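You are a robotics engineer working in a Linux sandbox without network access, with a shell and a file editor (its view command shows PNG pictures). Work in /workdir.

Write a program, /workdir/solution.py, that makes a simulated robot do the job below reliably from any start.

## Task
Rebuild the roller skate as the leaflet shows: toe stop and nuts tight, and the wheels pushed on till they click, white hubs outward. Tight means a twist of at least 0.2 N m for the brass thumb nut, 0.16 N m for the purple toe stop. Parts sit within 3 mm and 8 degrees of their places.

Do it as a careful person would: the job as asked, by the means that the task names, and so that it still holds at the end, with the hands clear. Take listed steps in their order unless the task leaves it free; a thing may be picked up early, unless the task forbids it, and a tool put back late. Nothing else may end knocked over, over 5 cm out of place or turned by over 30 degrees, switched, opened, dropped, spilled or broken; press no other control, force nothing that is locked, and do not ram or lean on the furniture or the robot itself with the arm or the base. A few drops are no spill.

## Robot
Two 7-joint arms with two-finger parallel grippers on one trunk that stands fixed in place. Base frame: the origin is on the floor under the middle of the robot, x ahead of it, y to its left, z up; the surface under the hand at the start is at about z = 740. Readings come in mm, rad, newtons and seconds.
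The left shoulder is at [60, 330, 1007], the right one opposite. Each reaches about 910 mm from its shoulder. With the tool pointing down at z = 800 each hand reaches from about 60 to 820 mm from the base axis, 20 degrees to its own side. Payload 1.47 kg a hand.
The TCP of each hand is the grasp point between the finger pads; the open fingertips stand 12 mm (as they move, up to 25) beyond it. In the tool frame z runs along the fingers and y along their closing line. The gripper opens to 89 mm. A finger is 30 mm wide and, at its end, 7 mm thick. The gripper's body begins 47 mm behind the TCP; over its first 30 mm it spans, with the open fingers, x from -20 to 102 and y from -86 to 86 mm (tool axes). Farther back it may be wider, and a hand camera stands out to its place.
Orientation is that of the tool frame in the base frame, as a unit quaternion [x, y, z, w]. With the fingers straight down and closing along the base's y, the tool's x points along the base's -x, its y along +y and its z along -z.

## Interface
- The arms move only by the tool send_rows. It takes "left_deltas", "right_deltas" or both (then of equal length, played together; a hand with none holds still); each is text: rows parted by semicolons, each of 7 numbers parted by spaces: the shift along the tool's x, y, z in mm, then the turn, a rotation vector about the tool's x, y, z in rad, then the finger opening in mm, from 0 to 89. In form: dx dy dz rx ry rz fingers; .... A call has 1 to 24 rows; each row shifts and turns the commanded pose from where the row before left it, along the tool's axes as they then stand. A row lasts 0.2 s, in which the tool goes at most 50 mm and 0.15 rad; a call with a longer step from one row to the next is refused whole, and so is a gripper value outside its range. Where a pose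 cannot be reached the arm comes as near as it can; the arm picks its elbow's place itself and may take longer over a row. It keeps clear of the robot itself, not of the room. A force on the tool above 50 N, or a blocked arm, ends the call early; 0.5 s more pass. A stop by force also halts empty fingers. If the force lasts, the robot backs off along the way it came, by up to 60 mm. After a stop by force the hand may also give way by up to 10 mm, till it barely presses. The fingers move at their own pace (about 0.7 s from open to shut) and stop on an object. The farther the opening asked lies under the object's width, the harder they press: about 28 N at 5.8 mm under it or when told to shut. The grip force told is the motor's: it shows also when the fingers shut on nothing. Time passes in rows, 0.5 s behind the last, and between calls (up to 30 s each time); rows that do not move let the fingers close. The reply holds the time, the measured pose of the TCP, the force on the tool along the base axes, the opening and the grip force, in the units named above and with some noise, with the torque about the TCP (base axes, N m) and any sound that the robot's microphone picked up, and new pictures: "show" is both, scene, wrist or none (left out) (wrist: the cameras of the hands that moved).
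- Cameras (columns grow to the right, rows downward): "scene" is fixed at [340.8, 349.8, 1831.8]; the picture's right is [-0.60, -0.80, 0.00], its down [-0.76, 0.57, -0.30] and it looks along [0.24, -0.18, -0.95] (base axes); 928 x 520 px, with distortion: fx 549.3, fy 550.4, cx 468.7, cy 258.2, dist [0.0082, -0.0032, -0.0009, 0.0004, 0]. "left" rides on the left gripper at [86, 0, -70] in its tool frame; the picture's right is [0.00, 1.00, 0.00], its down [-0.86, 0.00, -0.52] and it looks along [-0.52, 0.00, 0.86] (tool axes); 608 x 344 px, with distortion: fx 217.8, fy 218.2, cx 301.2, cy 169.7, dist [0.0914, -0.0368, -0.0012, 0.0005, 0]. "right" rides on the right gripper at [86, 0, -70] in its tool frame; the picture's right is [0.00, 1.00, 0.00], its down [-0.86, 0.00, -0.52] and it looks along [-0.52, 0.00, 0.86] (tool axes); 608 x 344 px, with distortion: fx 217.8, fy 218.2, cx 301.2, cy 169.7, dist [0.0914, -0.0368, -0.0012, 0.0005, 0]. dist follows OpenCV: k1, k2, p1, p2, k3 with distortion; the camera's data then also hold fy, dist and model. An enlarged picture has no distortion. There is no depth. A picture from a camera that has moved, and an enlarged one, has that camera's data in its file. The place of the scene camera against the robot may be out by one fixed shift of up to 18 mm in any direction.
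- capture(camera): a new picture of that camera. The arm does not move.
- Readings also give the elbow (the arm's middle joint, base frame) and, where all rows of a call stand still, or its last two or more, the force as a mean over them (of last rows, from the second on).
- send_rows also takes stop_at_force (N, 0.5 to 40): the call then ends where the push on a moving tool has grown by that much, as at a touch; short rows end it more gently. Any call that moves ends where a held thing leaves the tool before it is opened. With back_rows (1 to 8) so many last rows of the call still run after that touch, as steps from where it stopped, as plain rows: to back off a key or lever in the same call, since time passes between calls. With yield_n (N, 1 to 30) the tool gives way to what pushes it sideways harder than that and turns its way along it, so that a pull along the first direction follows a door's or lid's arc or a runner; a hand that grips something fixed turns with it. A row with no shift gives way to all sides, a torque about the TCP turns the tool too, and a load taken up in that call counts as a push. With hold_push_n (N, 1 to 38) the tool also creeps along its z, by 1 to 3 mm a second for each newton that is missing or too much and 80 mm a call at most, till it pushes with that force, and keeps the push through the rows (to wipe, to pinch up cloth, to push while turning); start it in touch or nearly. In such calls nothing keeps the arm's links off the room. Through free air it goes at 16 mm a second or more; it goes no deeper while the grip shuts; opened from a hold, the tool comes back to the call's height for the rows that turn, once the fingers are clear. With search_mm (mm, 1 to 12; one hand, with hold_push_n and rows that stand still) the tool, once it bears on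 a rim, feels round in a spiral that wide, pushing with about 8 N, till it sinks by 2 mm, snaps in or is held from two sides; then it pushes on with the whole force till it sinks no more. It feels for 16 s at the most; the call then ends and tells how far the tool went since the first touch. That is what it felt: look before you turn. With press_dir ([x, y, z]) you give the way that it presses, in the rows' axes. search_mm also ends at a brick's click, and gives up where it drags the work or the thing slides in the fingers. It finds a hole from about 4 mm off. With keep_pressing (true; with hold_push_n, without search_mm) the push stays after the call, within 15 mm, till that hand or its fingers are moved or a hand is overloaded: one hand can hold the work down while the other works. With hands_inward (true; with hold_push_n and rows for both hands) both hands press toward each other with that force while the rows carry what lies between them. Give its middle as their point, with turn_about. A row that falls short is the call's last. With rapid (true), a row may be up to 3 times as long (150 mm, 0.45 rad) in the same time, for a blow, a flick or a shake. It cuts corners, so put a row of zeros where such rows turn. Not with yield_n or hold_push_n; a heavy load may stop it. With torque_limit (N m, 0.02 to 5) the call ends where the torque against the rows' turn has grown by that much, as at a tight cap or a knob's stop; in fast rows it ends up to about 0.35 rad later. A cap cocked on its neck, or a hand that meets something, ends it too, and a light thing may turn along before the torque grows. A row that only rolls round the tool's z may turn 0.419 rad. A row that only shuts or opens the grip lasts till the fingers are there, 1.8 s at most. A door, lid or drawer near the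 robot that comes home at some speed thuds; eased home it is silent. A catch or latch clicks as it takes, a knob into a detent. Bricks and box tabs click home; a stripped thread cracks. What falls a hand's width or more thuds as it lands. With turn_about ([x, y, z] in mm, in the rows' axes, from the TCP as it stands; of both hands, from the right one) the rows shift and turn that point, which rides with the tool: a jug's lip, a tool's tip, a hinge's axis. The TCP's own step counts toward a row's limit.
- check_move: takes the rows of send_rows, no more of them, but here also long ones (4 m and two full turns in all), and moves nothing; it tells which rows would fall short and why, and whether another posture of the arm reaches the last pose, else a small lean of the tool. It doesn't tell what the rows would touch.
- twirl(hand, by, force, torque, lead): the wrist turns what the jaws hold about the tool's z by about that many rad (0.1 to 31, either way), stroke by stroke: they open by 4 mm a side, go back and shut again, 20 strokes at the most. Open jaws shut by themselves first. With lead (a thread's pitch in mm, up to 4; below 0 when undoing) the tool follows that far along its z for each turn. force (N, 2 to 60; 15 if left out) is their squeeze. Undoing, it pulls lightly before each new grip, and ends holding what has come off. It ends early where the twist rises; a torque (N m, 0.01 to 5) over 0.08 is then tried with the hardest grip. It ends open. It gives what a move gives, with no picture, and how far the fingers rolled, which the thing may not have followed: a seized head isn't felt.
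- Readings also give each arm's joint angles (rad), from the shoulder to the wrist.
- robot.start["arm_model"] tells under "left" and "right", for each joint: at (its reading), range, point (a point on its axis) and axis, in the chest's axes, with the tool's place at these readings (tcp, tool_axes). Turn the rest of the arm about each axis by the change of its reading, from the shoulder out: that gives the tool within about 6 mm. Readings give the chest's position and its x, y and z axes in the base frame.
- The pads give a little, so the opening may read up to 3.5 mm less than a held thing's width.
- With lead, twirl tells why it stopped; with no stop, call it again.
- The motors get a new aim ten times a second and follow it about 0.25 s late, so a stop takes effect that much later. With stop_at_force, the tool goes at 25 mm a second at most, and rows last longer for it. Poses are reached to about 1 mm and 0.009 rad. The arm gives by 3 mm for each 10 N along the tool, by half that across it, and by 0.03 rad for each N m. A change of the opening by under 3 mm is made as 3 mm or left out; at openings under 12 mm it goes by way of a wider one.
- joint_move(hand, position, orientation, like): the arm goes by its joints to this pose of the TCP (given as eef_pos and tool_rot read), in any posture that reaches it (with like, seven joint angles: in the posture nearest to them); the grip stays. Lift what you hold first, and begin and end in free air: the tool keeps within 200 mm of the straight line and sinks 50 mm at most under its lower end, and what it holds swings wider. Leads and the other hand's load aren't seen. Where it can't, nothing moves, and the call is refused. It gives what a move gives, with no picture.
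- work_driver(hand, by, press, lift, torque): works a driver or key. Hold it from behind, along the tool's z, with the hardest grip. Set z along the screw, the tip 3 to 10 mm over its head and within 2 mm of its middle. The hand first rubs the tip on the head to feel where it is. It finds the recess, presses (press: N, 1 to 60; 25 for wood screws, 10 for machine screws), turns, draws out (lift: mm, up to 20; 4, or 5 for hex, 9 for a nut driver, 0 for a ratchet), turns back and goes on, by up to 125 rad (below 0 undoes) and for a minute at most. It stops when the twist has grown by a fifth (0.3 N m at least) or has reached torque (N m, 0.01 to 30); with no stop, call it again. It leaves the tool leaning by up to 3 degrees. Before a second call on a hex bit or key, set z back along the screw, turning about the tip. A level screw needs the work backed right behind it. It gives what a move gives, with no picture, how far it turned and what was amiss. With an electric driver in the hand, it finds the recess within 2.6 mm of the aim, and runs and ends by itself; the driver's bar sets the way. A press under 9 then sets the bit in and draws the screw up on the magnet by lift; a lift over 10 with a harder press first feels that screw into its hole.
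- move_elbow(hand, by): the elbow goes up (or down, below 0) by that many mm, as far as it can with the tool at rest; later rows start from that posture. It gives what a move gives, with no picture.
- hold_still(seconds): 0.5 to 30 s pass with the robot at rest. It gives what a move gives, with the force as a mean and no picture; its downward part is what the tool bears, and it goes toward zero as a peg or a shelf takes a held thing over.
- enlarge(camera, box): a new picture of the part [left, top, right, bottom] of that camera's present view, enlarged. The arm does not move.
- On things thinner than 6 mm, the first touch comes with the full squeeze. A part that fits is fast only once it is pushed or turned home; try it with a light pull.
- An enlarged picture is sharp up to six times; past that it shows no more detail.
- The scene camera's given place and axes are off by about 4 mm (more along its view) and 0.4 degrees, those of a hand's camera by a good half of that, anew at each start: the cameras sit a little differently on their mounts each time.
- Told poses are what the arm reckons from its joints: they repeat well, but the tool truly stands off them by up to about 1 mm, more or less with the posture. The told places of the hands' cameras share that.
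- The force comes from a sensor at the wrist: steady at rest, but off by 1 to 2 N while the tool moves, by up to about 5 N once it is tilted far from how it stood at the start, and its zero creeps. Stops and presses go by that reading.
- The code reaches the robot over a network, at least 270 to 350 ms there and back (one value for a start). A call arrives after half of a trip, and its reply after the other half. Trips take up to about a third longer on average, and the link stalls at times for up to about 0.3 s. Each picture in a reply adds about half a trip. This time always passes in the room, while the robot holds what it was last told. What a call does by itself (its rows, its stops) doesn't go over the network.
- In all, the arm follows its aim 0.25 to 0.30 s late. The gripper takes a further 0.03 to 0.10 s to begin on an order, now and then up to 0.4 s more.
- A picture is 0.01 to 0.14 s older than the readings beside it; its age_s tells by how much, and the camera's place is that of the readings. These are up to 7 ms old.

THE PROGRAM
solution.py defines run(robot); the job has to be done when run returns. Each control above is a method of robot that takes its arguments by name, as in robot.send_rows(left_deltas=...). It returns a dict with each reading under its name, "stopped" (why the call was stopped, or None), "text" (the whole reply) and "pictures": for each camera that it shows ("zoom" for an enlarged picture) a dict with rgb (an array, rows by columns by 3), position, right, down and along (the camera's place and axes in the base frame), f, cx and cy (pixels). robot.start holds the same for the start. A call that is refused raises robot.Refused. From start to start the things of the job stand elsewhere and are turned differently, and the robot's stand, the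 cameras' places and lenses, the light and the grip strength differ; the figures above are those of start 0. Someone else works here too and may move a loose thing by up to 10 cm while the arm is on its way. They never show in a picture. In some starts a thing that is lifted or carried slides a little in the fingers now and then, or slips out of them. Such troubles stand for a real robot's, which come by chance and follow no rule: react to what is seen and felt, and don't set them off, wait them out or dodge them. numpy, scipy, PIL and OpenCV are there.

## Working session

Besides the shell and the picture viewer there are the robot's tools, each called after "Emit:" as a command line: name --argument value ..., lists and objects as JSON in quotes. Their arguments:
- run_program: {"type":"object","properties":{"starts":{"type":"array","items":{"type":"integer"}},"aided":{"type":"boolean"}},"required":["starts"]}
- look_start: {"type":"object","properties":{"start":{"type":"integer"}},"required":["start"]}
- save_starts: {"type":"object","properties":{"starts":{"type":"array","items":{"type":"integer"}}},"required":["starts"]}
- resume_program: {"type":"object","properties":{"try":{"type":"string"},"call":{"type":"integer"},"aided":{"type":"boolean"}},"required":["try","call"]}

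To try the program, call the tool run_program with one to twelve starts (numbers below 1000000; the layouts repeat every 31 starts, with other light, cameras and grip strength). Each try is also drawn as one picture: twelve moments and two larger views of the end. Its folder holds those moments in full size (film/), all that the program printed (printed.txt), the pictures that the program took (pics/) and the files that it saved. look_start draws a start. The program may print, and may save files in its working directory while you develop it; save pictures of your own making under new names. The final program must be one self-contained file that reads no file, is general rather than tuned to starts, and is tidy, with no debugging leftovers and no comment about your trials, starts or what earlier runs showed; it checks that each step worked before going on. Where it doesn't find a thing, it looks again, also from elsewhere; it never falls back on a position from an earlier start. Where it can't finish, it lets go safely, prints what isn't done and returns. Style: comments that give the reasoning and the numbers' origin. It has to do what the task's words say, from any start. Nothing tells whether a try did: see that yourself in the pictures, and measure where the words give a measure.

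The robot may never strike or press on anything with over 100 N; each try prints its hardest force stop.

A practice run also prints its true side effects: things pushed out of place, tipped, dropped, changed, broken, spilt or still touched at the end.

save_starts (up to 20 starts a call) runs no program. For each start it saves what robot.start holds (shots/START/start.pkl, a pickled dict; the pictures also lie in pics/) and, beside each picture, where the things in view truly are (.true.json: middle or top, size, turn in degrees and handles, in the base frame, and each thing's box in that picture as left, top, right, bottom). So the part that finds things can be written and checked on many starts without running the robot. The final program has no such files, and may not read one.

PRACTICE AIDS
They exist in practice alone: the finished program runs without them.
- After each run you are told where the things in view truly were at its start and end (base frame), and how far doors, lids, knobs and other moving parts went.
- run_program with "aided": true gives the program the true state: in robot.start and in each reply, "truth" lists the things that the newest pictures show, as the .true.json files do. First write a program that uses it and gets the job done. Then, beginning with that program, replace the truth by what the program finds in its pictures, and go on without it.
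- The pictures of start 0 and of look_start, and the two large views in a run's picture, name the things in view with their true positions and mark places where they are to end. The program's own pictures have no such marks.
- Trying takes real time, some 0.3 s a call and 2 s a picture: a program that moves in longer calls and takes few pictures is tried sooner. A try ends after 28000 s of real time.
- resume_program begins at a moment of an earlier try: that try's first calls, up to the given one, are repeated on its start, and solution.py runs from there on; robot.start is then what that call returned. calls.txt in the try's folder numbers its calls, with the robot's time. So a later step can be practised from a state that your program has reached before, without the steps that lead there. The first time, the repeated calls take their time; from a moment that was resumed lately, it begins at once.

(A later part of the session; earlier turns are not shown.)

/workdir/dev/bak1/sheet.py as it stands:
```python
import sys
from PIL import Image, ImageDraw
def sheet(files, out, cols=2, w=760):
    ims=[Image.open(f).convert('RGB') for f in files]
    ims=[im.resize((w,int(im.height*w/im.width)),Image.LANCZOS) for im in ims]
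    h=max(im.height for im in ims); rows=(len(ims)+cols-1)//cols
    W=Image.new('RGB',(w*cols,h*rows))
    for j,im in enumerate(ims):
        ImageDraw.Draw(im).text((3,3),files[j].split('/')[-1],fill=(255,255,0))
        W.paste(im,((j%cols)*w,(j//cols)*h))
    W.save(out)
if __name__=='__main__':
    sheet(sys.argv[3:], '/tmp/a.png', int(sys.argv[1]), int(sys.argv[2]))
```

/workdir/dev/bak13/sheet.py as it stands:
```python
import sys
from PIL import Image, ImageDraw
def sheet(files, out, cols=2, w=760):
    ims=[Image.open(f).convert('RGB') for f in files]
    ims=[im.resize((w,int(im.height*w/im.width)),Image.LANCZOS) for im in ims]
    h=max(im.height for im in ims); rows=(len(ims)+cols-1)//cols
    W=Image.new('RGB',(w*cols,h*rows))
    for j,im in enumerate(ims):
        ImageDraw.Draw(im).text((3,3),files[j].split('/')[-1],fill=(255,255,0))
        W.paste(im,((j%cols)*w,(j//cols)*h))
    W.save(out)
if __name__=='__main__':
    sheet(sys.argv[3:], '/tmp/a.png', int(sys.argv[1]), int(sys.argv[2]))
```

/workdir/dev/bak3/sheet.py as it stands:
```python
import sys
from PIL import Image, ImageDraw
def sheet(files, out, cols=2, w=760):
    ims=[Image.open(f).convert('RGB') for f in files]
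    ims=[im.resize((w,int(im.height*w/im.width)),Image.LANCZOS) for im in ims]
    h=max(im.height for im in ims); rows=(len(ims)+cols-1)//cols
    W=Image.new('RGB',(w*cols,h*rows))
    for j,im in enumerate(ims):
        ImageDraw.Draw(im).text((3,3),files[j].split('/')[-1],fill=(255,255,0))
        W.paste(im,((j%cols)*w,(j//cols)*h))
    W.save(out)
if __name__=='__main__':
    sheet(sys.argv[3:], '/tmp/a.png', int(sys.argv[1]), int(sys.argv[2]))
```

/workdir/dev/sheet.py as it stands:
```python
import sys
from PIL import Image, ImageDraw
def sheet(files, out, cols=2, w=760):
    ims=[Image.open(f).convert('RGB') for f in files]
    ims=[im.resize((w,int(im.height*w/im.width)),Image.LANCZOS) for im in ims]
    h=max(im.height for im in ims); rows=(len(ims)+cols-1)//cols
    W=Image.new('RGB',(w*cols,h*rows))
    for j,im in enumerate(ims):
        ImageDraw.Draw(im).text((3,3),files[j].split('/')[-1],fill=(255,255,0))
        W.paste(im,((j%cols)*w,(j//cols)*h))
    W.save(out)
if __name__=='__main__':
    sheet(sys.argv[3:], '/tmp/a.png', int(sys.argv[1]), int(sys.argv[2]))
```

Emit:
run_program --starts '[200,201,202,203,204,205,206,207,208,209]'

```text
start 200: the program ran to its end; ended at 1912 s after 940 calls; force stops 0; side effects: none; picture: runs/073_start200/film.png
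truly, at the start (base frame, mm): steel washer middle [705.0, 254.0, 760.0], turned -85.0 degrees; orange cushion middle [699.0, 309.0, 756.0], turned -85.0 degrees; blue cushion middle [694.0, 364.0, 755.0], turned -85.0 degrees; steel washer middle [689.0, 419.0, 760.0], turned -85.0 degrees; skate truck middle [584.0, 422.0, 773.0], turned 5.0 degrees; steel washer middle [731.0, -48.0, 760.0], turned -81.0 degrees; orange cushion middle [740.0, -102.0, 756.0], turned -81.0 degrees; blue cushion middle [749.0, -157.0, 755.0], turned -81.0 degrees; steel washer middle [758.0, -211.0, 760.0], turned -81.0 degrees; skate truck middle [658.0, -241.0, 773.0], turned 9.0 degrees; pink wheel middle [600.0, 241.0, 780.0], turned -62.0 degrees; pink wheel middle [594.0, 309.0, 780.0], turned -62.0 degrees; brass thumb nut middle [683.0, 476.0, 755.0], turned -85.0 degrees; pink wheel middle [627.0, -62.0, 780.0], turned -103.0 degrees; pink wheel middle [638.0, -129.0, 780.0], turned -103.0 degrees; brass thumb nut middle [768.0, -268.0, 755.0], turned -81.0 degrees
truly, at the end (base frame, mm): steel washer middle [760.0, 111.0, 912.0], turned -53.0 degrees; orange cushion middle [760.0, 111.0, 921.0], turned -161.0 degrees; blue cushion middle [760.0, 111.0, 938.0], turned -22.0 degrees; steel washer middle [759.0, 110.0, 946.0], turned -15.0 degrees; skate truck middle [773.0, 111.0, 926.0], turned 0.0 degrees; steel washer middle [676.0, 110.0, 946.0], turned -52.0 degrees; orange cushion middle [675.0, 110.0, 921.0], turned -21.0 degrees; blue cushion middle [676.0, 110.0, 938.0], turned -132.0 degrees; steel washer middle [675.0, 110.0, 912.0], turned -3.0 degrees; skate truck middle [663.0, 109.0, 926.0], turned -179.0 degrees; pink wheel middle [784.0, 162.0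, 942.0], turned 180.0 degrees; pink wheel middle [784.0, 59.0, 942.0], turned 180.0 degrees; brass thumb nut middle [760.0, 110.0, 954.0], turned -7.0 degrees; pink wheel middle [653.0, 58.0, 942.0], turned 1.0 degrees; pink wheel middle [651.0, 161.0, 942.0], turned -179.0 degrees; brass thumb nut middle [676.0, 110.0, 954.0], turned -14.0 degrees
rear brass thumb nut: the brass thumb nut slipped out of the fingers; trying again
front brass thumb nut: the brass thumb nut slipped out of the fingers; trying again
rear right wheel: the wheel slipped out of the fingers; trying again
Done: the skate is rebuilt.

start 201: the program ran to its end; ended at 1621 s after 800 calls; force stops 0; side effects: none; picture: runs/073_start201/film.png
truly, at the start (base frame, mm): steel washer middle [676.0, 204.0, 760.0], turned -101.0 degrees; orange cushion middle [687.0, 258.0, 756.0], turned -101.0 degrees; blue cushion middle [698.0, 312.0, 755.0], turned -101.0 degrees; steel washer middle [709.0, 366.0, 760.0], turned -101.0 degrees; skate truck middle [610.0, 399.0, 773.0], turned -11.0 degrees; steel washer middle [743.0, -160.0, 760.0], turned -113.0 degrees; orange cushion middle [721.0, -211.0, 756.0], turned -113.0 degrees; blue cushion middle [699.0, -261.0, 755.0], turned -113.0 degrees; steel washer middle [677.0, -312.0, 760.0], turned -113.0 degrees; skate truck middle [577.0, -283.0, 773.0], turned -23.0 degrees; pink wheel middle [573.0, 222.0, 780.0], turned -79.0 degrees; pink wheel middle [586.0, 289.0, 780.0], turned -79.0 degrees; brass thumb nut middle [720.0, 423.0, 755.0], turned -101.0 degrees; pink wheel middle [647.0, -116.0, 780.0], turned -136.0 degrees; pink wheel middle [621.0, -179.0, 780.0], turned -136.0 degrees; brass thumb nut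 middle [655.0, -365.0, 755.0], turned -113.0 degrees
truly, at the end (base frame, mm): steel washer middle [760.0, 111.0, 946.0], turned 9.0 degrees; orange cushion middle [760.0, 111.0, 921.0], turned -70.0 degrees; blue cushion middle [760.0, 110.0, 938.0], turned -24.0 degrees; steel washer middle [760.0, 111.0, 912.0], turned -70.0 degrees; skate truck middle [663.0, 109.0, 926.0], turned 180.0 degrees; steel washer middle [676.0, 109.0, 946.0], turned -162.0 degrees; orange cushion middle [676.0, 109.0, 921.0], turned -169.0 degrees; blue cushion middle [675.0, 109.0, 938.0], turned -110.0 degrees; steel washer middle [676.0, 109.0, 912.0], turned -20.0 degrees; skate truck middle [773.0, 111.0, 926.0], turned 0.0 degrees; pink wheel middle [784.0, 162.0, 942.0], turned -180.0 degrees; pink wheel middle [652.0, 161.0, 942.0], turned 180.0 degrees; brass thumb nut middle [760.0, 110.0, 954.0], turned -4.0 degrees; pink wheel middle [652.0, 58.0, 942.0], turned 0.0 degrees; pink wheel middle [784.0, 59.0, 942.0], turned 0.0 degrees; brass thumb nut middle [676.0, 110.0, 954.0], turned -25.0 degrees
Done: the skate is rebuilt.

start 202: the program ran to its end; ended at 937 s after 424 calls; force stops 0; side effects: none; picture: runs/073_start202/film.png
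truly, at the start (base frame, mm): steel washer middle [722.0, 309.0, 760.0], turned -94.0 degrees; orange cushion middle [726.0, 364.0, 756.0], turned -94.0 degrees; blue cushion middle [729.0, 419.0, 755.0], turned -94.0 degrees; steel washer middle [732.0, 474.0, 760.0], turned -94.0 degrees; skate truck middle [629.0, 493.0, 773.0], turned -4.0 degrees; steel washer middle [739.0, -78.0, 760.0], turned -73.0 degrees; orange cushion middle [755.0, -130.0, 756.0], turned -73.0 degrees; blue cushion middle [772.0, -183.0, 755.0], turned -73.0 degrees; steel washer middle [788.0, -235.0, 760.0], turned -73.0 degrees; skate truck middle [693.0, -279.0, 773.0], turned 17.0 degrees; pink wheel middle [617.0, 312.0, 780.0], turned -71.0 degrees; pink wheel middle [622.0, 380.0, 780.0], turned -71.0 degrees; brass thumb nut middle [736.0, 531.0, 755.0], turned -94.0 degrees; pink wheel middle [638.0, -106.0, 780.0], turned -95.0 degrees; pink wheel middle [658.0, -171.0, 780.0], turned -95.0 degrees; brass thumb nut middle [806.0, -291.0, 755.0], turned -73.0 degrees
truly, at the end (base frame, mm): steel washer middle [667.0, 112.0, 743.0], turned 174.0 degrees; orange cushion middle [726.0, 364.0, 756.0], turned -94.0 degrees; blue cushion middle [729.0, 419.0, 755.0], turned -94.0 degrees; steel washer middle [732.0, 474.0, 760.0], turned -94.0 degrees; skate truck middle [629.0, 493.0, 773.0], turned -4.0 degrees; steel washer middle [739.0, -78.0, 760.0], turned -73.0 degrees; orange cushion middle [755.0, -130.0, 756.0], turned -73.0 degrees; blue cushion middle [772.0, -183.0, 755.0], turned -73.0 degrees; steel washer middle [788.0, -235.0, 760.0], turned -73.0 degrees; skate truck middle [693.0, -279.0, 773.0], turned 17.0 degrees; pink wheel middle [617.0, 312.0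, 780.0], turned -85.0 degrees; pink wheel middle [622.0, 380.0, 780.0], turned -89.0 degrees; brass thumb nut middle [736.0, 531.0, 755.0], turned -94.0 degrees; pink wheel middle [638.0, -106.0, 780.0], turned -95.0 degrees; pink wheel middle [658.0, -171.0, 780.0], turned -95.0 degrees; brass thumb nut middle [806.0, -291.0, 755.0], turned -73.0 degrees
lower rear steel washer: the steel washer slipped out of the fingers; trying again
Giving up: the steel washer is not to be found.
Not done: lower rear steel washer not fitted; lower front steel washer not fitted; rear orange cushion not fitted; front orange cushion not fitted; rear truck not fitted; front truck not fitted; rear blue cushion not fitted; front blue cushion not fitted; upper rear steel washer not fitted; upper front steel washer not fitted; rear brass thumb nut not fitted; front brass thumb nut not fitted; rear left wheel not fitted; rear right wheel not fitted; front right wheel not fitted; front left wheel not fitted.

start 203: the program ran to its end; ended at 1539 s after 751 calls; force stops 0; side effects: none; picture: runs/073_start203/film.png
truly, at the start (base frame, mm): steel washer middle [664.0, 295.0, 760.0], turned -90.0 degrees; orange cushion middle [665.0, 350.0, 756.0], turned -90.0 degrees; blue cushion middle [665.0, 405.0, 755.0], turned -90.0 degrees; steel washer middle [665.0, 460.0, 760.0], turned -90.0 degrees; skate truck middle [561.0, 474.0, 773.0], turned 0.0 degrees; steel washer middle [647.0, -60.0, 760.0], turned -78.0 degrees; orange cushion middle [658.0, -113.0, 756.0], turned -78.0 degrees; blue cushion middle [669.0, -167.0, 755.0], turned -78.0 degrees; steel washer middle [680.0, -221.0, 760.0], turned -78.0 degrees; skate truck middle [580.0, -255.0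, 773.0], turned 12.0 degrees; pink wheel middle [559.0, 293.0, 780.0], turned -68.0 degrees; pink wheel middle [560.0, 361.0, 780.0], turned -68.0 degrees; brass thumb nut middle [665.0, 518.0, 755.0], turned -90.0 degrees; pink wheel middle [543.0, -78.0, 780.0], turned -149.0 degrees; pink wheel middle [557.0, -144.0, 780.0], turned -149.0 degrees; brass thumb nut middle [691.0, -278.0, 755.0], turned -78.0 degrees
truly, at the end (base frame, mm): steel washer middle [761.0, 110.0, 912.0], turned -162.0 degrees; orange cushion middle [761.0, 110.0, 921.0], turned -53.0 degrees; blue cushion middle [761.0, 111.0, 938.0], turned -22.0 degrees; steel washer middle [760.0, 110.0, 946.0], turned -16.0 degrees; skate truck middle [663.0, 109.0, 926.0], turned -179.0 degrees; steel washer middle [676.0, 110.0, 946.0], turned -32.0 degrees; orange cushion middle [676.0, 110.0, 921.0], turned -40.0 degrees; blue cushion middle [676.0, 109.0, 938.0], turned -23.0 degrees; steel washer middle [677.0, 110.0, 912.0], turned 9.0 degrees; skate truck middle [773.0, 110.0, 926.0], turned 1.0 degrees; pink wheel middle [651.0, 161.0, 942.0], turned -179.0 degrees; pink wheel middle [783.0, 162.0, 942.0], turned -179.0 degrees; brass thumb nut middle [760.0, 110.0, 954.0], turned -1.0 degrees; pink wheel middle [653.0, 58.0, 942.0], turned 1.0 degrees; pink wheel middle [785.0, 59.0, 942.0], turned 1.0 degrees; brass thumb nut middle [676.0, 110.0, 954.0], turned 64.0 degrees
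rear brass thumb nut: the brass thumb nut slipped out of the fingers; trying again
Done: the skate is rebuilt.

start 204: the program ran to its end; ended at 1636 s after 825 calls; force stops 0; side effects: none; picture: runs/073_start204/film.png
truly, at the start (base frame, mm): steel washer middle [692.0, 283.0, 760.0], turned -81.0 degrees; orange cushion middle [683.0, 337.0, 756.0], turned -81.0 degrees; blue cushion middle [674.0, 392.0, 755.0], turned -81.0 degrees; steel washer middle [666.0, 446.0, 760.0], turned -81.0 degrees; skate truck middle [561.0, 443.0, 773.0], turned 9.0 degrees; steel washer middle [716.0, -122.0, 760.0], turned -93.0 degrees; orange cushion middle [713.0, -177.0, 756.0], turned -93.0 degrees; blue cushion middle [711.0, -232.0, 755.0], turned -93.0 degrees; steel washer middle [708.0, -286.0, 760.0], turned -93.0 degrees; skate truck middle [604.0, -295.0, 773.0], turned -3.0 degrees; pink wheel middle [588.0, 264.0, 780.0], turned -58.0 degrees; pink wheel middle [578.0, 331.0, 780.0], turned -59.0 degrees; brass thumb nut middle [657.0, 503.0, 755.0], turned -81.0 degrees; pink wheel middle [611.0, -114.0, 780.0], turned -115.0 degrees; pink wheel middle [608.0, -182.0, 780.0], turned -115.0 degrees; brass thumb nut middle [705.0, -344.0, 755.0], turned -93.0 degrees
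truly, at the end (base frame, mm): steel washer middle [759.0, 110.0, 912.0], turned -53.0 degrees; orange cushion middle [760.0, 111.0, 921.0], turned -52.0 degrees; blue cushion middle [760.0, 111.0, 938.0], turned -22.0 degrees; steel washer middle [759.0, 110.0, 946.0], turned -3.0 degrees; skate truck middle [773.0, 111.0, 926.0], turned 0.0 degrees; steel washer middle [676.0, 110.0, 946.0], turned -42.0 degrees; orange cushion middle [675.0, 110.0, 921.0], turned -21.0 degrees; blue cushion middle [676.0, 110.0, 938.0], turned -29.0 degrees; steel washer middle [675.0, 110.0, 912.0], turned 2.0 degrees; skate truck middle [663.0, 110.0, 926.0], turned -179.0 degrees; pink wheel middle [651.0, 161.0, 942.0], turned -179.0 degrees; pink wheel middle [785.0, 162.0, 942.0], turned 180.0 degrees; brass thumb nut middle [760.0, 110.0, 954.0], turned 19.0 degrees; pink wheel middle [653.0, 58.0, 942.0], turned 1.0 degrees; pink wheel middle [784.0, 59.0, 942.0], turned 0.0 degrees; brass thumb nut middle [676.0, 110.0, 954.0], turned -60.0 degrees
Done: the skate is rebuilt.

start 205: the program ran to its end; ended at 1376 s after 576 calls; force stops 0; side effects: none; picture: runs/073_start205/film.png
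truly, at the start (base frame, mm): steel washer middle [660.0, -270.0, 760.0], turned -135.0 degrees; orange cushion middle [700.0, -231.0, 756.0], turned -135.0 degrees; blue cushion middle [739.0, -192.0, 755.0], turned -135.0 degrees; steel washer middle [778.0, -154.0, 760.0], turned -135.0 degrees; skate truck middle [714.0, -71.0, 773.0], turned -45.0 degrees; steel washer middle [399.0, -513.0, 760.0], turned -116.0 degrees; orange cushion middle [375.0, -563.0, 756.0], turned -116.0 degrees; blue cushion middle [352.0, -612.0, 755.0], turned -116.0 degrees; steel washer middle [328.0, -662.0, 760.0], turned -116.0 degrees; skate truck middle [229.0, -629.0, 773.0], turned -26.0 degrees; pink wheel middle [584.0, -197.0, 780.0], turned -113.0 degrees; pink wheel middle [633.0, -149.0, 780.0], turned -113.0 degrees; brass thumb nut middle [819.0, -113.0, 755.0], turned -135.0 degrees; pink wheel middle [306.0, -465.0, 780.0], turned 174.0 degrees; pink wheel middle [276.0, -527.0, 780.0], turned 174.0 degrees; brass thumb nut middle [303.0, -714.0, 755.0], turned -116.0 degrees
truly, at the end (base frame, mm): steel washer middle [556.0, -400.0, 912.0], turned -165.0 degrees; orange cushion middle [615.0, -460.0, 921.0], turned -175.0 degrees; blue cushion middle [615.0, -460.0, 938.0], turned -145.0 degrees; steel washer middle [615.0, -460.0, 912.0], turned 156.0 degrees; skate truck middle [625.0, -468.0, 926.0], turned -45.0 degrees; steel washer middle [555.0, -400.0, 946.0], turned -85.0 degrees; orange cushion middle [556.0, -400.0, 921.0], turned -103.0 degrees; blue cushion middle [555.0, -400.0, 938.0], turned 175.0 degrees; steel washer middle [615.0, -459.0, 946.0], turned 163.0 degrees; skate truck middle [547.0, -391.0, 926.0], turned 137.0 degrees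; pink wheel middle [669.0, -439.0, 942.0], turned 135.0 degrees; pink wheel middle [504.0, -421.0, 942.0], turned 137.0 degrees; brass thumb nut middle [556.0, -400.0, 954.0], turned 0.0 degrees; pink wheel middle [574.0, -346.0, 942.0], turned -43.0 degrees; pink wheel middle [597.0, -513.0, 942.0], turned -45.0 degrees; brass thumb nut middle [615.0, -459.0, 954.0], turned 21.0 degrees
front brass thumb nut: the fingers closed to 0.0 mm on the brass thumb nut; trying again
Done: the skate is rebuilt.

start 206: the program ran to its end; ended at 1572 s after 741 calls; force stops 0; side effects: none; picture: runs/073_start206/film.png
truly, at the start (base frame, mm): steel washer middle [668.0, 262.0, 760.0], turned -92.0 degrees; orange cushion middle [670.0, 317.0, 756.0], turned -92.0 degrees; blue cushion middle [671.0, 372.0, 755.0], turned -92.0 degrees; steel washer middle [673.0, 427.0, 760.0], turned -92.0 degrees; skate truck middle [569.0, 443.0, 773.0], turned -2.0 degrees; steel washer middle [740.0, -88.0, 760.0], turned -84.0 degrees; orange cushion middle [746.0, -143.0, 756.0], turned -84.0 degrees; blue cushion middle [751.0, -197.0, 755.0], turned -84.0 degrees; steel washer middle [756.0, -252.0, 760.0], turned -84.0 degrees; skate truck middle [654.0, -275.0, 773.0], turned 6.0 degrees; pink wheel middle [563.0, 262.0, 780.0], turned -69.0 degrees; pink wheel middle [565.0, 330.0, 780.0], turned -69.0 degrees; brass thumb nut middle [675.0, 485.0, 755.0], turned -92.0 degrees; pink wheel middle [636.0, -95.0, 780.0], turned -107.0 degrees; pink wheel middle [642.0, -163.0, 780.0], turned -107.0 degrees; brass thumb nut middle [762.0, -310.0, 755.0], turned -84.0 degrees
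truly, at the end (base frame, mm): steel washer middle [760.0, 110.0, 912.0], turned -56.0 degrees; orange cushion middle [760.0, 110.0, 921.0], turned -56.0 degrees; blue cushion middle [761.0, 110.0, 938.0], turned -80.0 degrees; steel washer middle [759.0, 110.0, 946.0], turned -49.0 degrees; skate truck middle [773.0, 110.0, 926.0], turned 2.0 degrees; steel washer middle [677.0, 110.0, 946.0], turned -50.0 degrees; orange cushion middle [675.0, 110.0, 921.0], turned -20.0 degrees; blue cushion middle [676.0, 110.0, 938.0], turned -132.0 degrees; steel washer middle [676.0, 110.0, 912.0], turned -9.0 degrees; skate truck middle [663.0, 109.0, 926.0], turned 180.0 degrees; pink wheel middle [652.0, 161.0, 942.0], turned 180.0 degrees; pink wheel middle [782.0, 162.0, 942.0], turned -178.0 degrees; brass thumb nut middle [760.0, 110.0, 954.0], turned 7.0 degrees; pink wheel middle [652.0, 58.0, 942.0], turned 0.0 degrees; pink wheel middle [785.0, 59.0, 942.0], turned 2.0 degrees; brass thumb nut middle [676.0, 110.0, 954.0], turned -58.0 degrees
toe stop: the toe stop is not where it was; trying again
Done: the skate is rebuilt.

start 207: the program ran to its end; ended at 1718 s after 864 calls; force stops 0; side effects: none; picture: runs/073_start207/film.png
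truly, at the start (base frame, mm): steel washer middle [716.0, 274.0, 760.0], turned -74.0 degrees; orange cushion middle [701.0, 327.0, 756.0], turned -74.0 degrees; blue cushion middle [685.0, 380.0, 755.0], turned -74.0 degrees; steel washer middle [670.0, 433.0, 760.0], turned -74.0 degrees; skate truck middle [566.0, 416.0, 773.0], turned 16.0 degrees; steel washer middle [659.0, -138.0, 760.0], turned -89.0 degrees; orange cushion middle [661.0, -193.0, 756.0], turned -89.0 degrees; blue cushion middle [662.0, -248.0, 755.0], turned -89.0 degrees; steel washer middle [664.0, -303.0, 760.0], turned -89.0 degrees; skate truck middle [560.0, -319.0, 773.0], turned 1.0 degrees; pink wheel middle [616.0, 242.0, 780.0], turned -51.0 degrees; pink wheel middle [597.0, 307.0, 780.0], turned -51.0 degrees; brass thumb nut middle [654.0, 488.0, 755.0], turned -74.0 degrees; pink wheel middle [554.0, -138.0, 780.0], turned -111.0 degrees; pink wheel middle [556.0, -206.0, 780.0], turned -111.0 degrees; brass thumb nut middle [665.0, -361.0, 755.0], turned -89.0 degrees
truly, at the end (base frame, mm): steel washer middle [759.0, 110.0, 912.0], turned -40.0 degrees; orange cushion middle [760.0, 110.0, 921.0], turned -139.0 degrees; blue cushion middle [761.0, 111.0, 938.0], turned -12.0 degrees; steel washer middle [760.0, 110.0, 946.0], turned -4.0 degrees; skate truck middle [773.0, 111.0, 926.0], turned 0.0 degrees; steel washer middle [677.0, 110.0, 946.0], turned -28.0 degrees; orange cushion middle [677.0, 110.0, 921.0], turned 1.0 degrees; blue cushion middle [676.0, 110.0, 938.0], turned -20.0 degrees; steel washer middle [676.0, 110.0, 912.0], turned 7.0 degrees; skate truck middle [663.0, 109.0, 926.0], turned -179.0 degrees; pink wheel middle [784.0, 162.0, 942.0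], turned -180.0 degrees; pink wheel middle [651.0, 161.0, 942.0], turned -179.0 degrees; brass thumb nut middle [760.0, 110.0, 954.0], turned 28.0 degrees; pink wheel middle [653.0, 58.0, 942.0], turned 1.0 degrees; pink wheel middle [784.0, 59.0, 942.0], turned 0.0 degrees; brass thumb nut middle [676.0, 110.0, 954.0], turned -9.0 degrees
Done: the skate is rebuilt.

start 208: the program ran to its end; ended at 1606 s after 797 calls; force stops 0; side effects: none; picture: runs/073_start208/film.png
truly, at the start (base frame, mm): steel washer middle [667.0, 305.0, 760.0], turned -83.0 degrees; orange cushion middle [660.0, 359.0, 756.0], turned -83.0 degrees; blue cushion middle [654.0, 414.0, 755.0], turned -83.0 degrees; steel washer middle [648.0, 469.0, 760.0], turned -83.0 degrees; skate truck middle [543.0, 470.0, 773.0], turned 7.0 degrees; steel washer middle [660.0, -67.0, 760.0], turned -69.0 degrees; orange cushion middle [680.0, -119.0, 756.0], turned -69.0 degrees; blue cushion middle [700.0, -170.0, 755.0], turned -69.0 degrees; steel washer middle [720.0, -221.0, 760.0], turned -69.0 degrees; skate truck middle [627.0, -271.0, 773.0], turned 21.0 degrees; pink wheel middle [563.0, 290.0, 780.0], turned -44.0 degrees; pink wheel middle [555.0, 357.0, 780.0], turned -44.0 degrees; brass thumb nut middle [641.0, 526.0, 755.0], turned -83.0 degrees; pink wheel middle [561.0, -102.0, 780.0], turned -92.0 degrees; pink wheel middle [586.0, -166.0, 780.0], turned -92.0 degrees; brass thumb nut middle [740.0, -275.0, 755.0], turned -69.0 degrees
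truly, at the end (base frame, mm): steel washer middle [760.0, 111.0, 912.0], turned -164.0 degrees; orange cushion middle [760.0, 110.0, 921.0], turned -56.0 degrees; blue cushion middle [760.0, 110.0, 938.0], turned -22.0 degrees; steel washer middle [760.0, 110.0, 946.0], turned -13.0 degrees; skate truck middle [773.0, 110.0, 926.0], turned 0.0 degrees; steel washer middle [677.0, 110.0, 946.0], turned -30.0 degrees; orange cushion middle [676.0, 110.0, 921.0], turned 10.0 degrees; blue cushion middle [676.0, 110.0, 938.0], turned -10.0 degrees; steel washer middle [676.0, 111.0, 912.0], turned 20.0 degrees; skate truck middle [663.0, 110.0, 926.0], turned -179.0 degrees; pink wheel middle [651.0, 161.0, 942.0], turned 1.0 degrees; pink wheel middle [784.0, 162.0, 942.0], turned -180.0 degrees; brass thumb nut middle [760.0, 110.0, 954.0], turned -3.0 degrees; pink wheel middle [653.0, 58.0, 942.0], turned 1.0 degrees; pink wheel middle [784.0, 59.0, 942.0], turned 0.0 degrees; brass thumb nut middle [676.0, 110.0, 954.0], turned 65.0 degrees
front left wheel: the wheel is not where it was; trying again
Done: the skate is rebuilt.

start 209: the program ran to its end; ended at 1664 s after 797 calls; force stops 0; side effects: none; picture: runs/073_start209/film.png
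truly, at the start (base frame, mm): steel washer middle [725.0, 267.0, 760.0], turned -86.0 degrees; orange cushion middle [721.0, 322.0, 756.0], turned -86.0 degrees; blue cushion middle [717.0, 376.0, 755.0], turned -86.0 degrees; steel washer middle [713.0, 431.0, 760.0], turned -86.0 degrees; skate truck middle [609.0, 437.0, 773.0], turned 4.0 degrees; steel washer middle [718.0, -113.0, 760.0], turned -80.0 degrees; orange cushion middle [727.0, -168.0, 756.0], turned -80.0 degrees; blue cushion middle [736.0, -222.0, 755.0], turned -80.0 degrees; steel washer middle [746.0, -276.0, 760.0], turned -80.0 degrees; skate truck middle [645.0, -306.0, 773.0], turned 10.0 degrees; pink wheel middle [621.0, 256.0, 780.0], turned -63.0 degrees; pink wheel middle [616.0, 324.0, 780.0], turned -63.0 degrees; brass thumb nut middle [709.0, 489.0, 755.0], turned -86.0 degrees; pink wheel middle [614.0, -128.0, 780.0], turned -103.0 degrees; pink wheel middle [625.0, -195.0, 780.0], turned -103.0 degrees; brass thumb nut middle [756.0, -333.0, 755.0], turned -80.0 degrees
truly, at the end (base frame, mm): steel washer middle [760.0, 111.0, 912.0], turned -52.0 degrees; orange cushion middle [760.0, 111.0, 921.0], turned -160.0 degrees; blue cushion middle [760.0, 111.0, 938.0], turned -33.0 degrees; steel washer middle [759.0, 110.0, 946.0], turned -15.0 degrees; skate truck middle [773.0, 111.0, 926.0], turned -1.0 degrees; steel washer middle [676.0, 110.0, 946.0], turned -33.0 degrees; orange cushion middle [676.0, 110.0, 921.0], turned 2.0 degrees; blue cushion middle [676.0, 109.0, 938.0], turned -25.0 degrees; steel washer middle [676.0, 111.0, 912.0], turned -90.0 degrees; skate truck middle [663.0, 109.0, 926.0], turned 180.0 degrees; pink wheel middle [652.0, 161.0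, 942.0], turned 180.0 degrees; pink wheel middle [784.0, 162.0, 942.0], turned 179.0 degrees; brass thumb nut middle [760.0, 110.0, 954.0], turned 6.0 degrees; pink wheel middle [652.0, 58.0, 942.0], turned 0.0 degrees; pink wheel middle [784.0, 59.0, 942.0], turned -1.0 degrees; brass thumb nut middle [676.0, 110.0, 954.0], turned -51.0 degrees
Done: the skate is rebuilt.
```

```bash
cd /workdir; cmp solution.py dev/final_v3.py && cmp solution.py runs/073_start200/solution.py && echo "installed file = tested file"; cd dev; F=""; for s in 200 201 203 204 205 206 207 208 209; do F="$F $(ls ../runs/073_start$s/pics/*_zoom.png | sort -V | tail -2 | tr '\n' ' ')"; done; python3 sheet.py 4 480 $F; cp /tmp/a.png /tmp/ends.png; echo $F | tr ' ' '\n' | sed 's/.*073_//' | tr '\n' ' '
```

```text
installed file = tested file
start200/pics/999_zoom.png start200/pics/1003_zoom.png start201/pics/857_zoom.png start201/pics/861_zoom.png start203/pics/804_zoom.png start203/pics/808_zoom.png start204/pics/883_zoom.png start204/pics/887_zoom.png start205/pics/633_zoom.png start205/pics/635_zoom.png start206/pics/797_zoom.png start206/pics/801_zoom.png start207/pics/922_zoom.png start207/pics/926_zoom.png start208/pics/856_zoom.png start208/pics/860_zoom.png start209/pics/854_zoom.png start209/pics/858_zoom.png 
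```

View /tmp/ends.png

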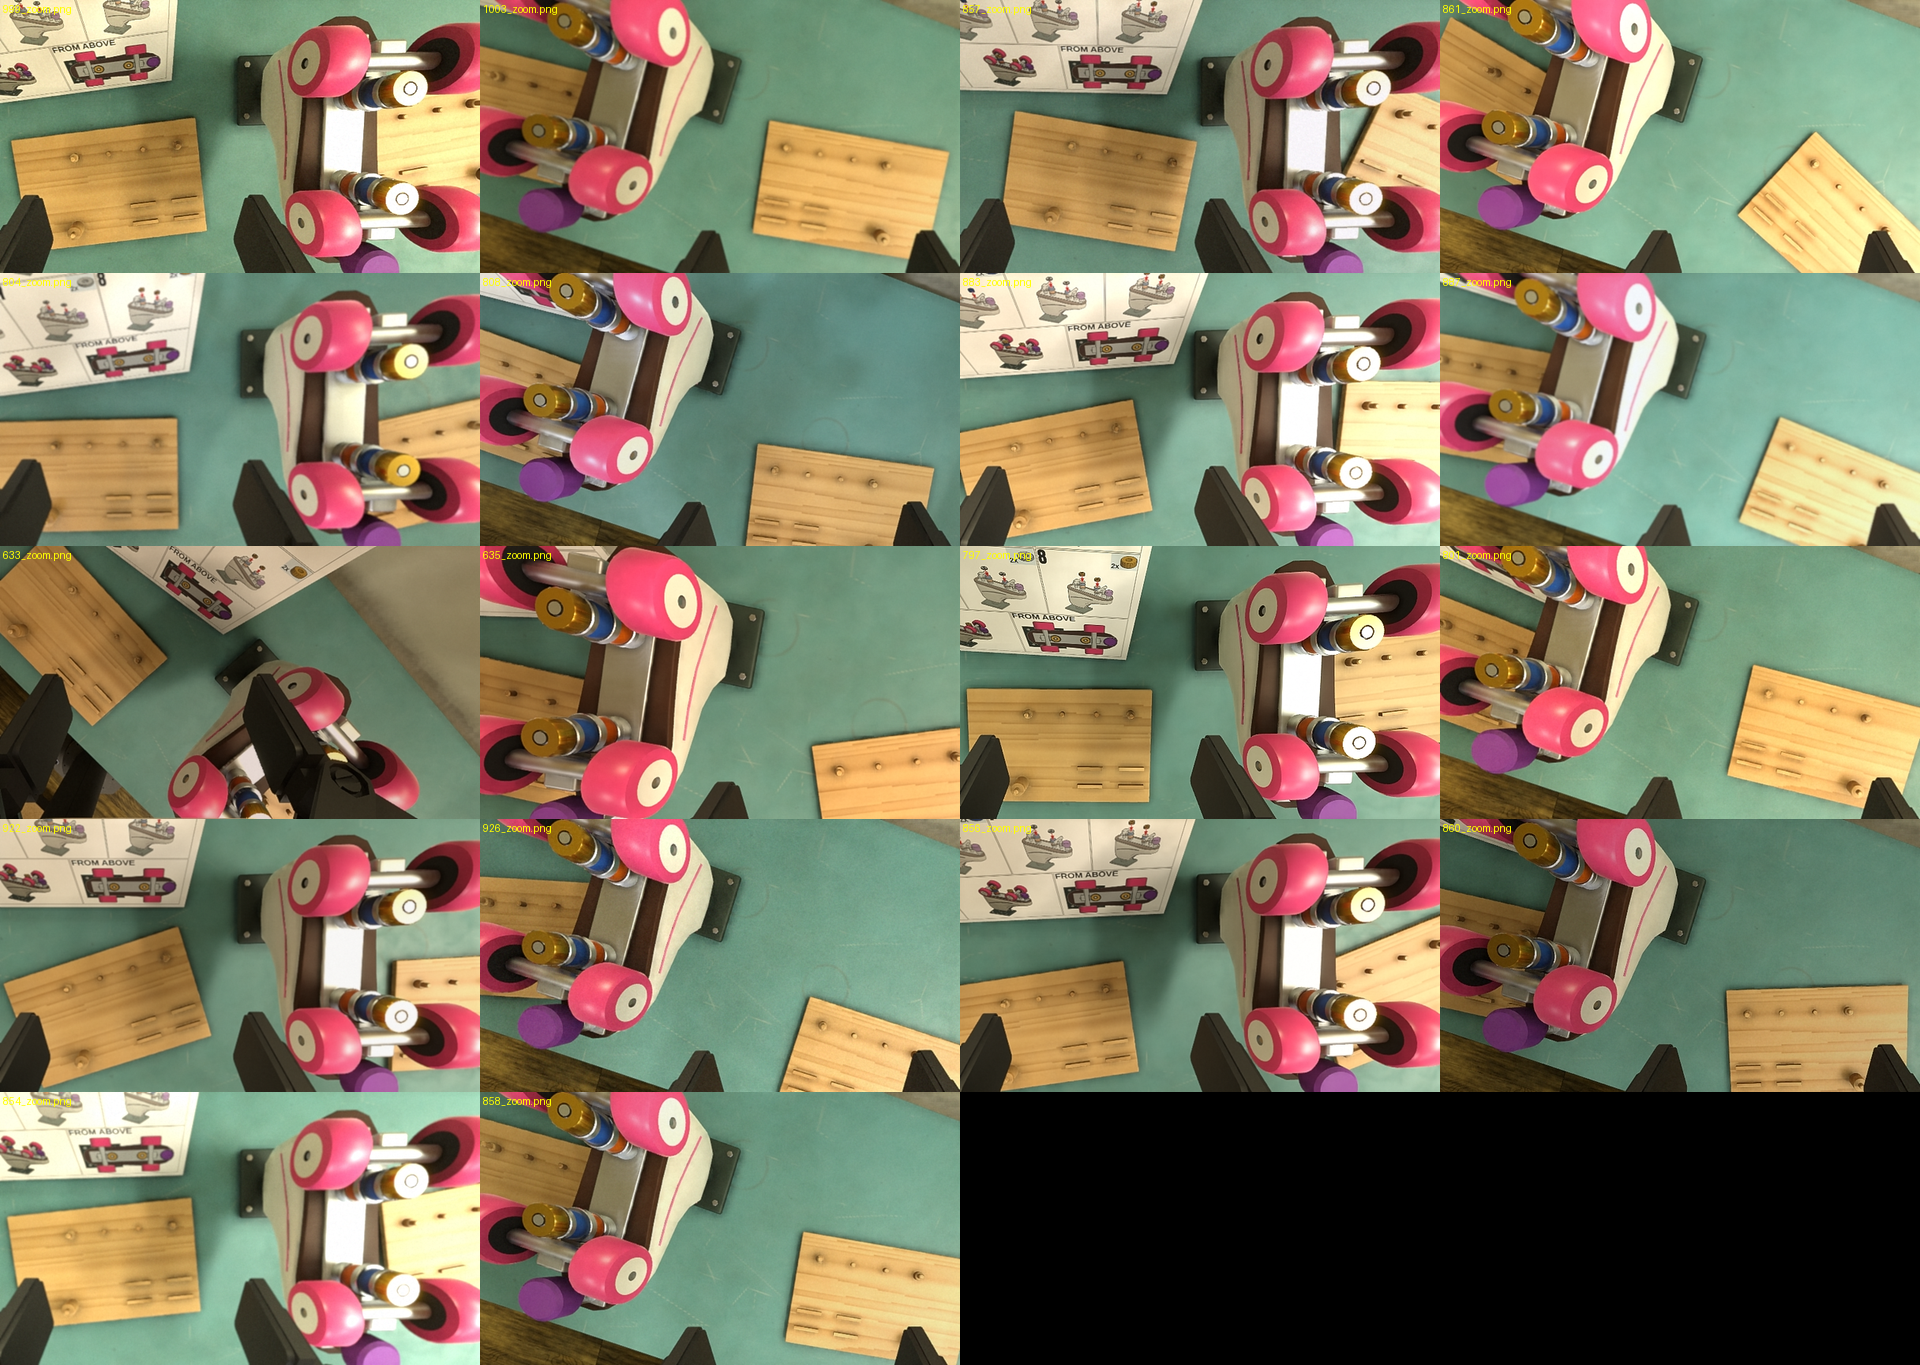

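View /workdir/runs/073_start202/film.png

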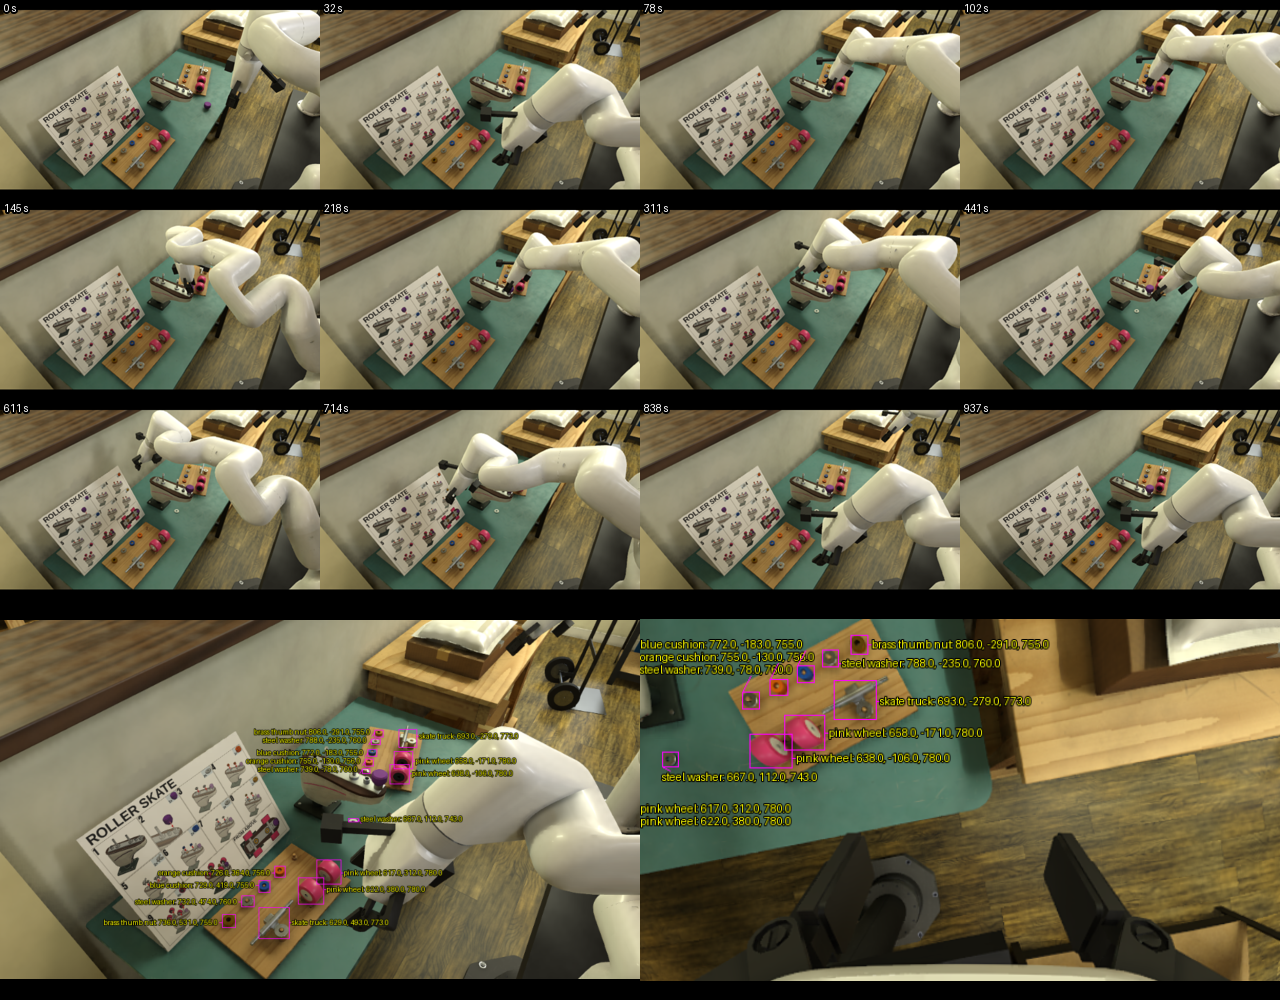

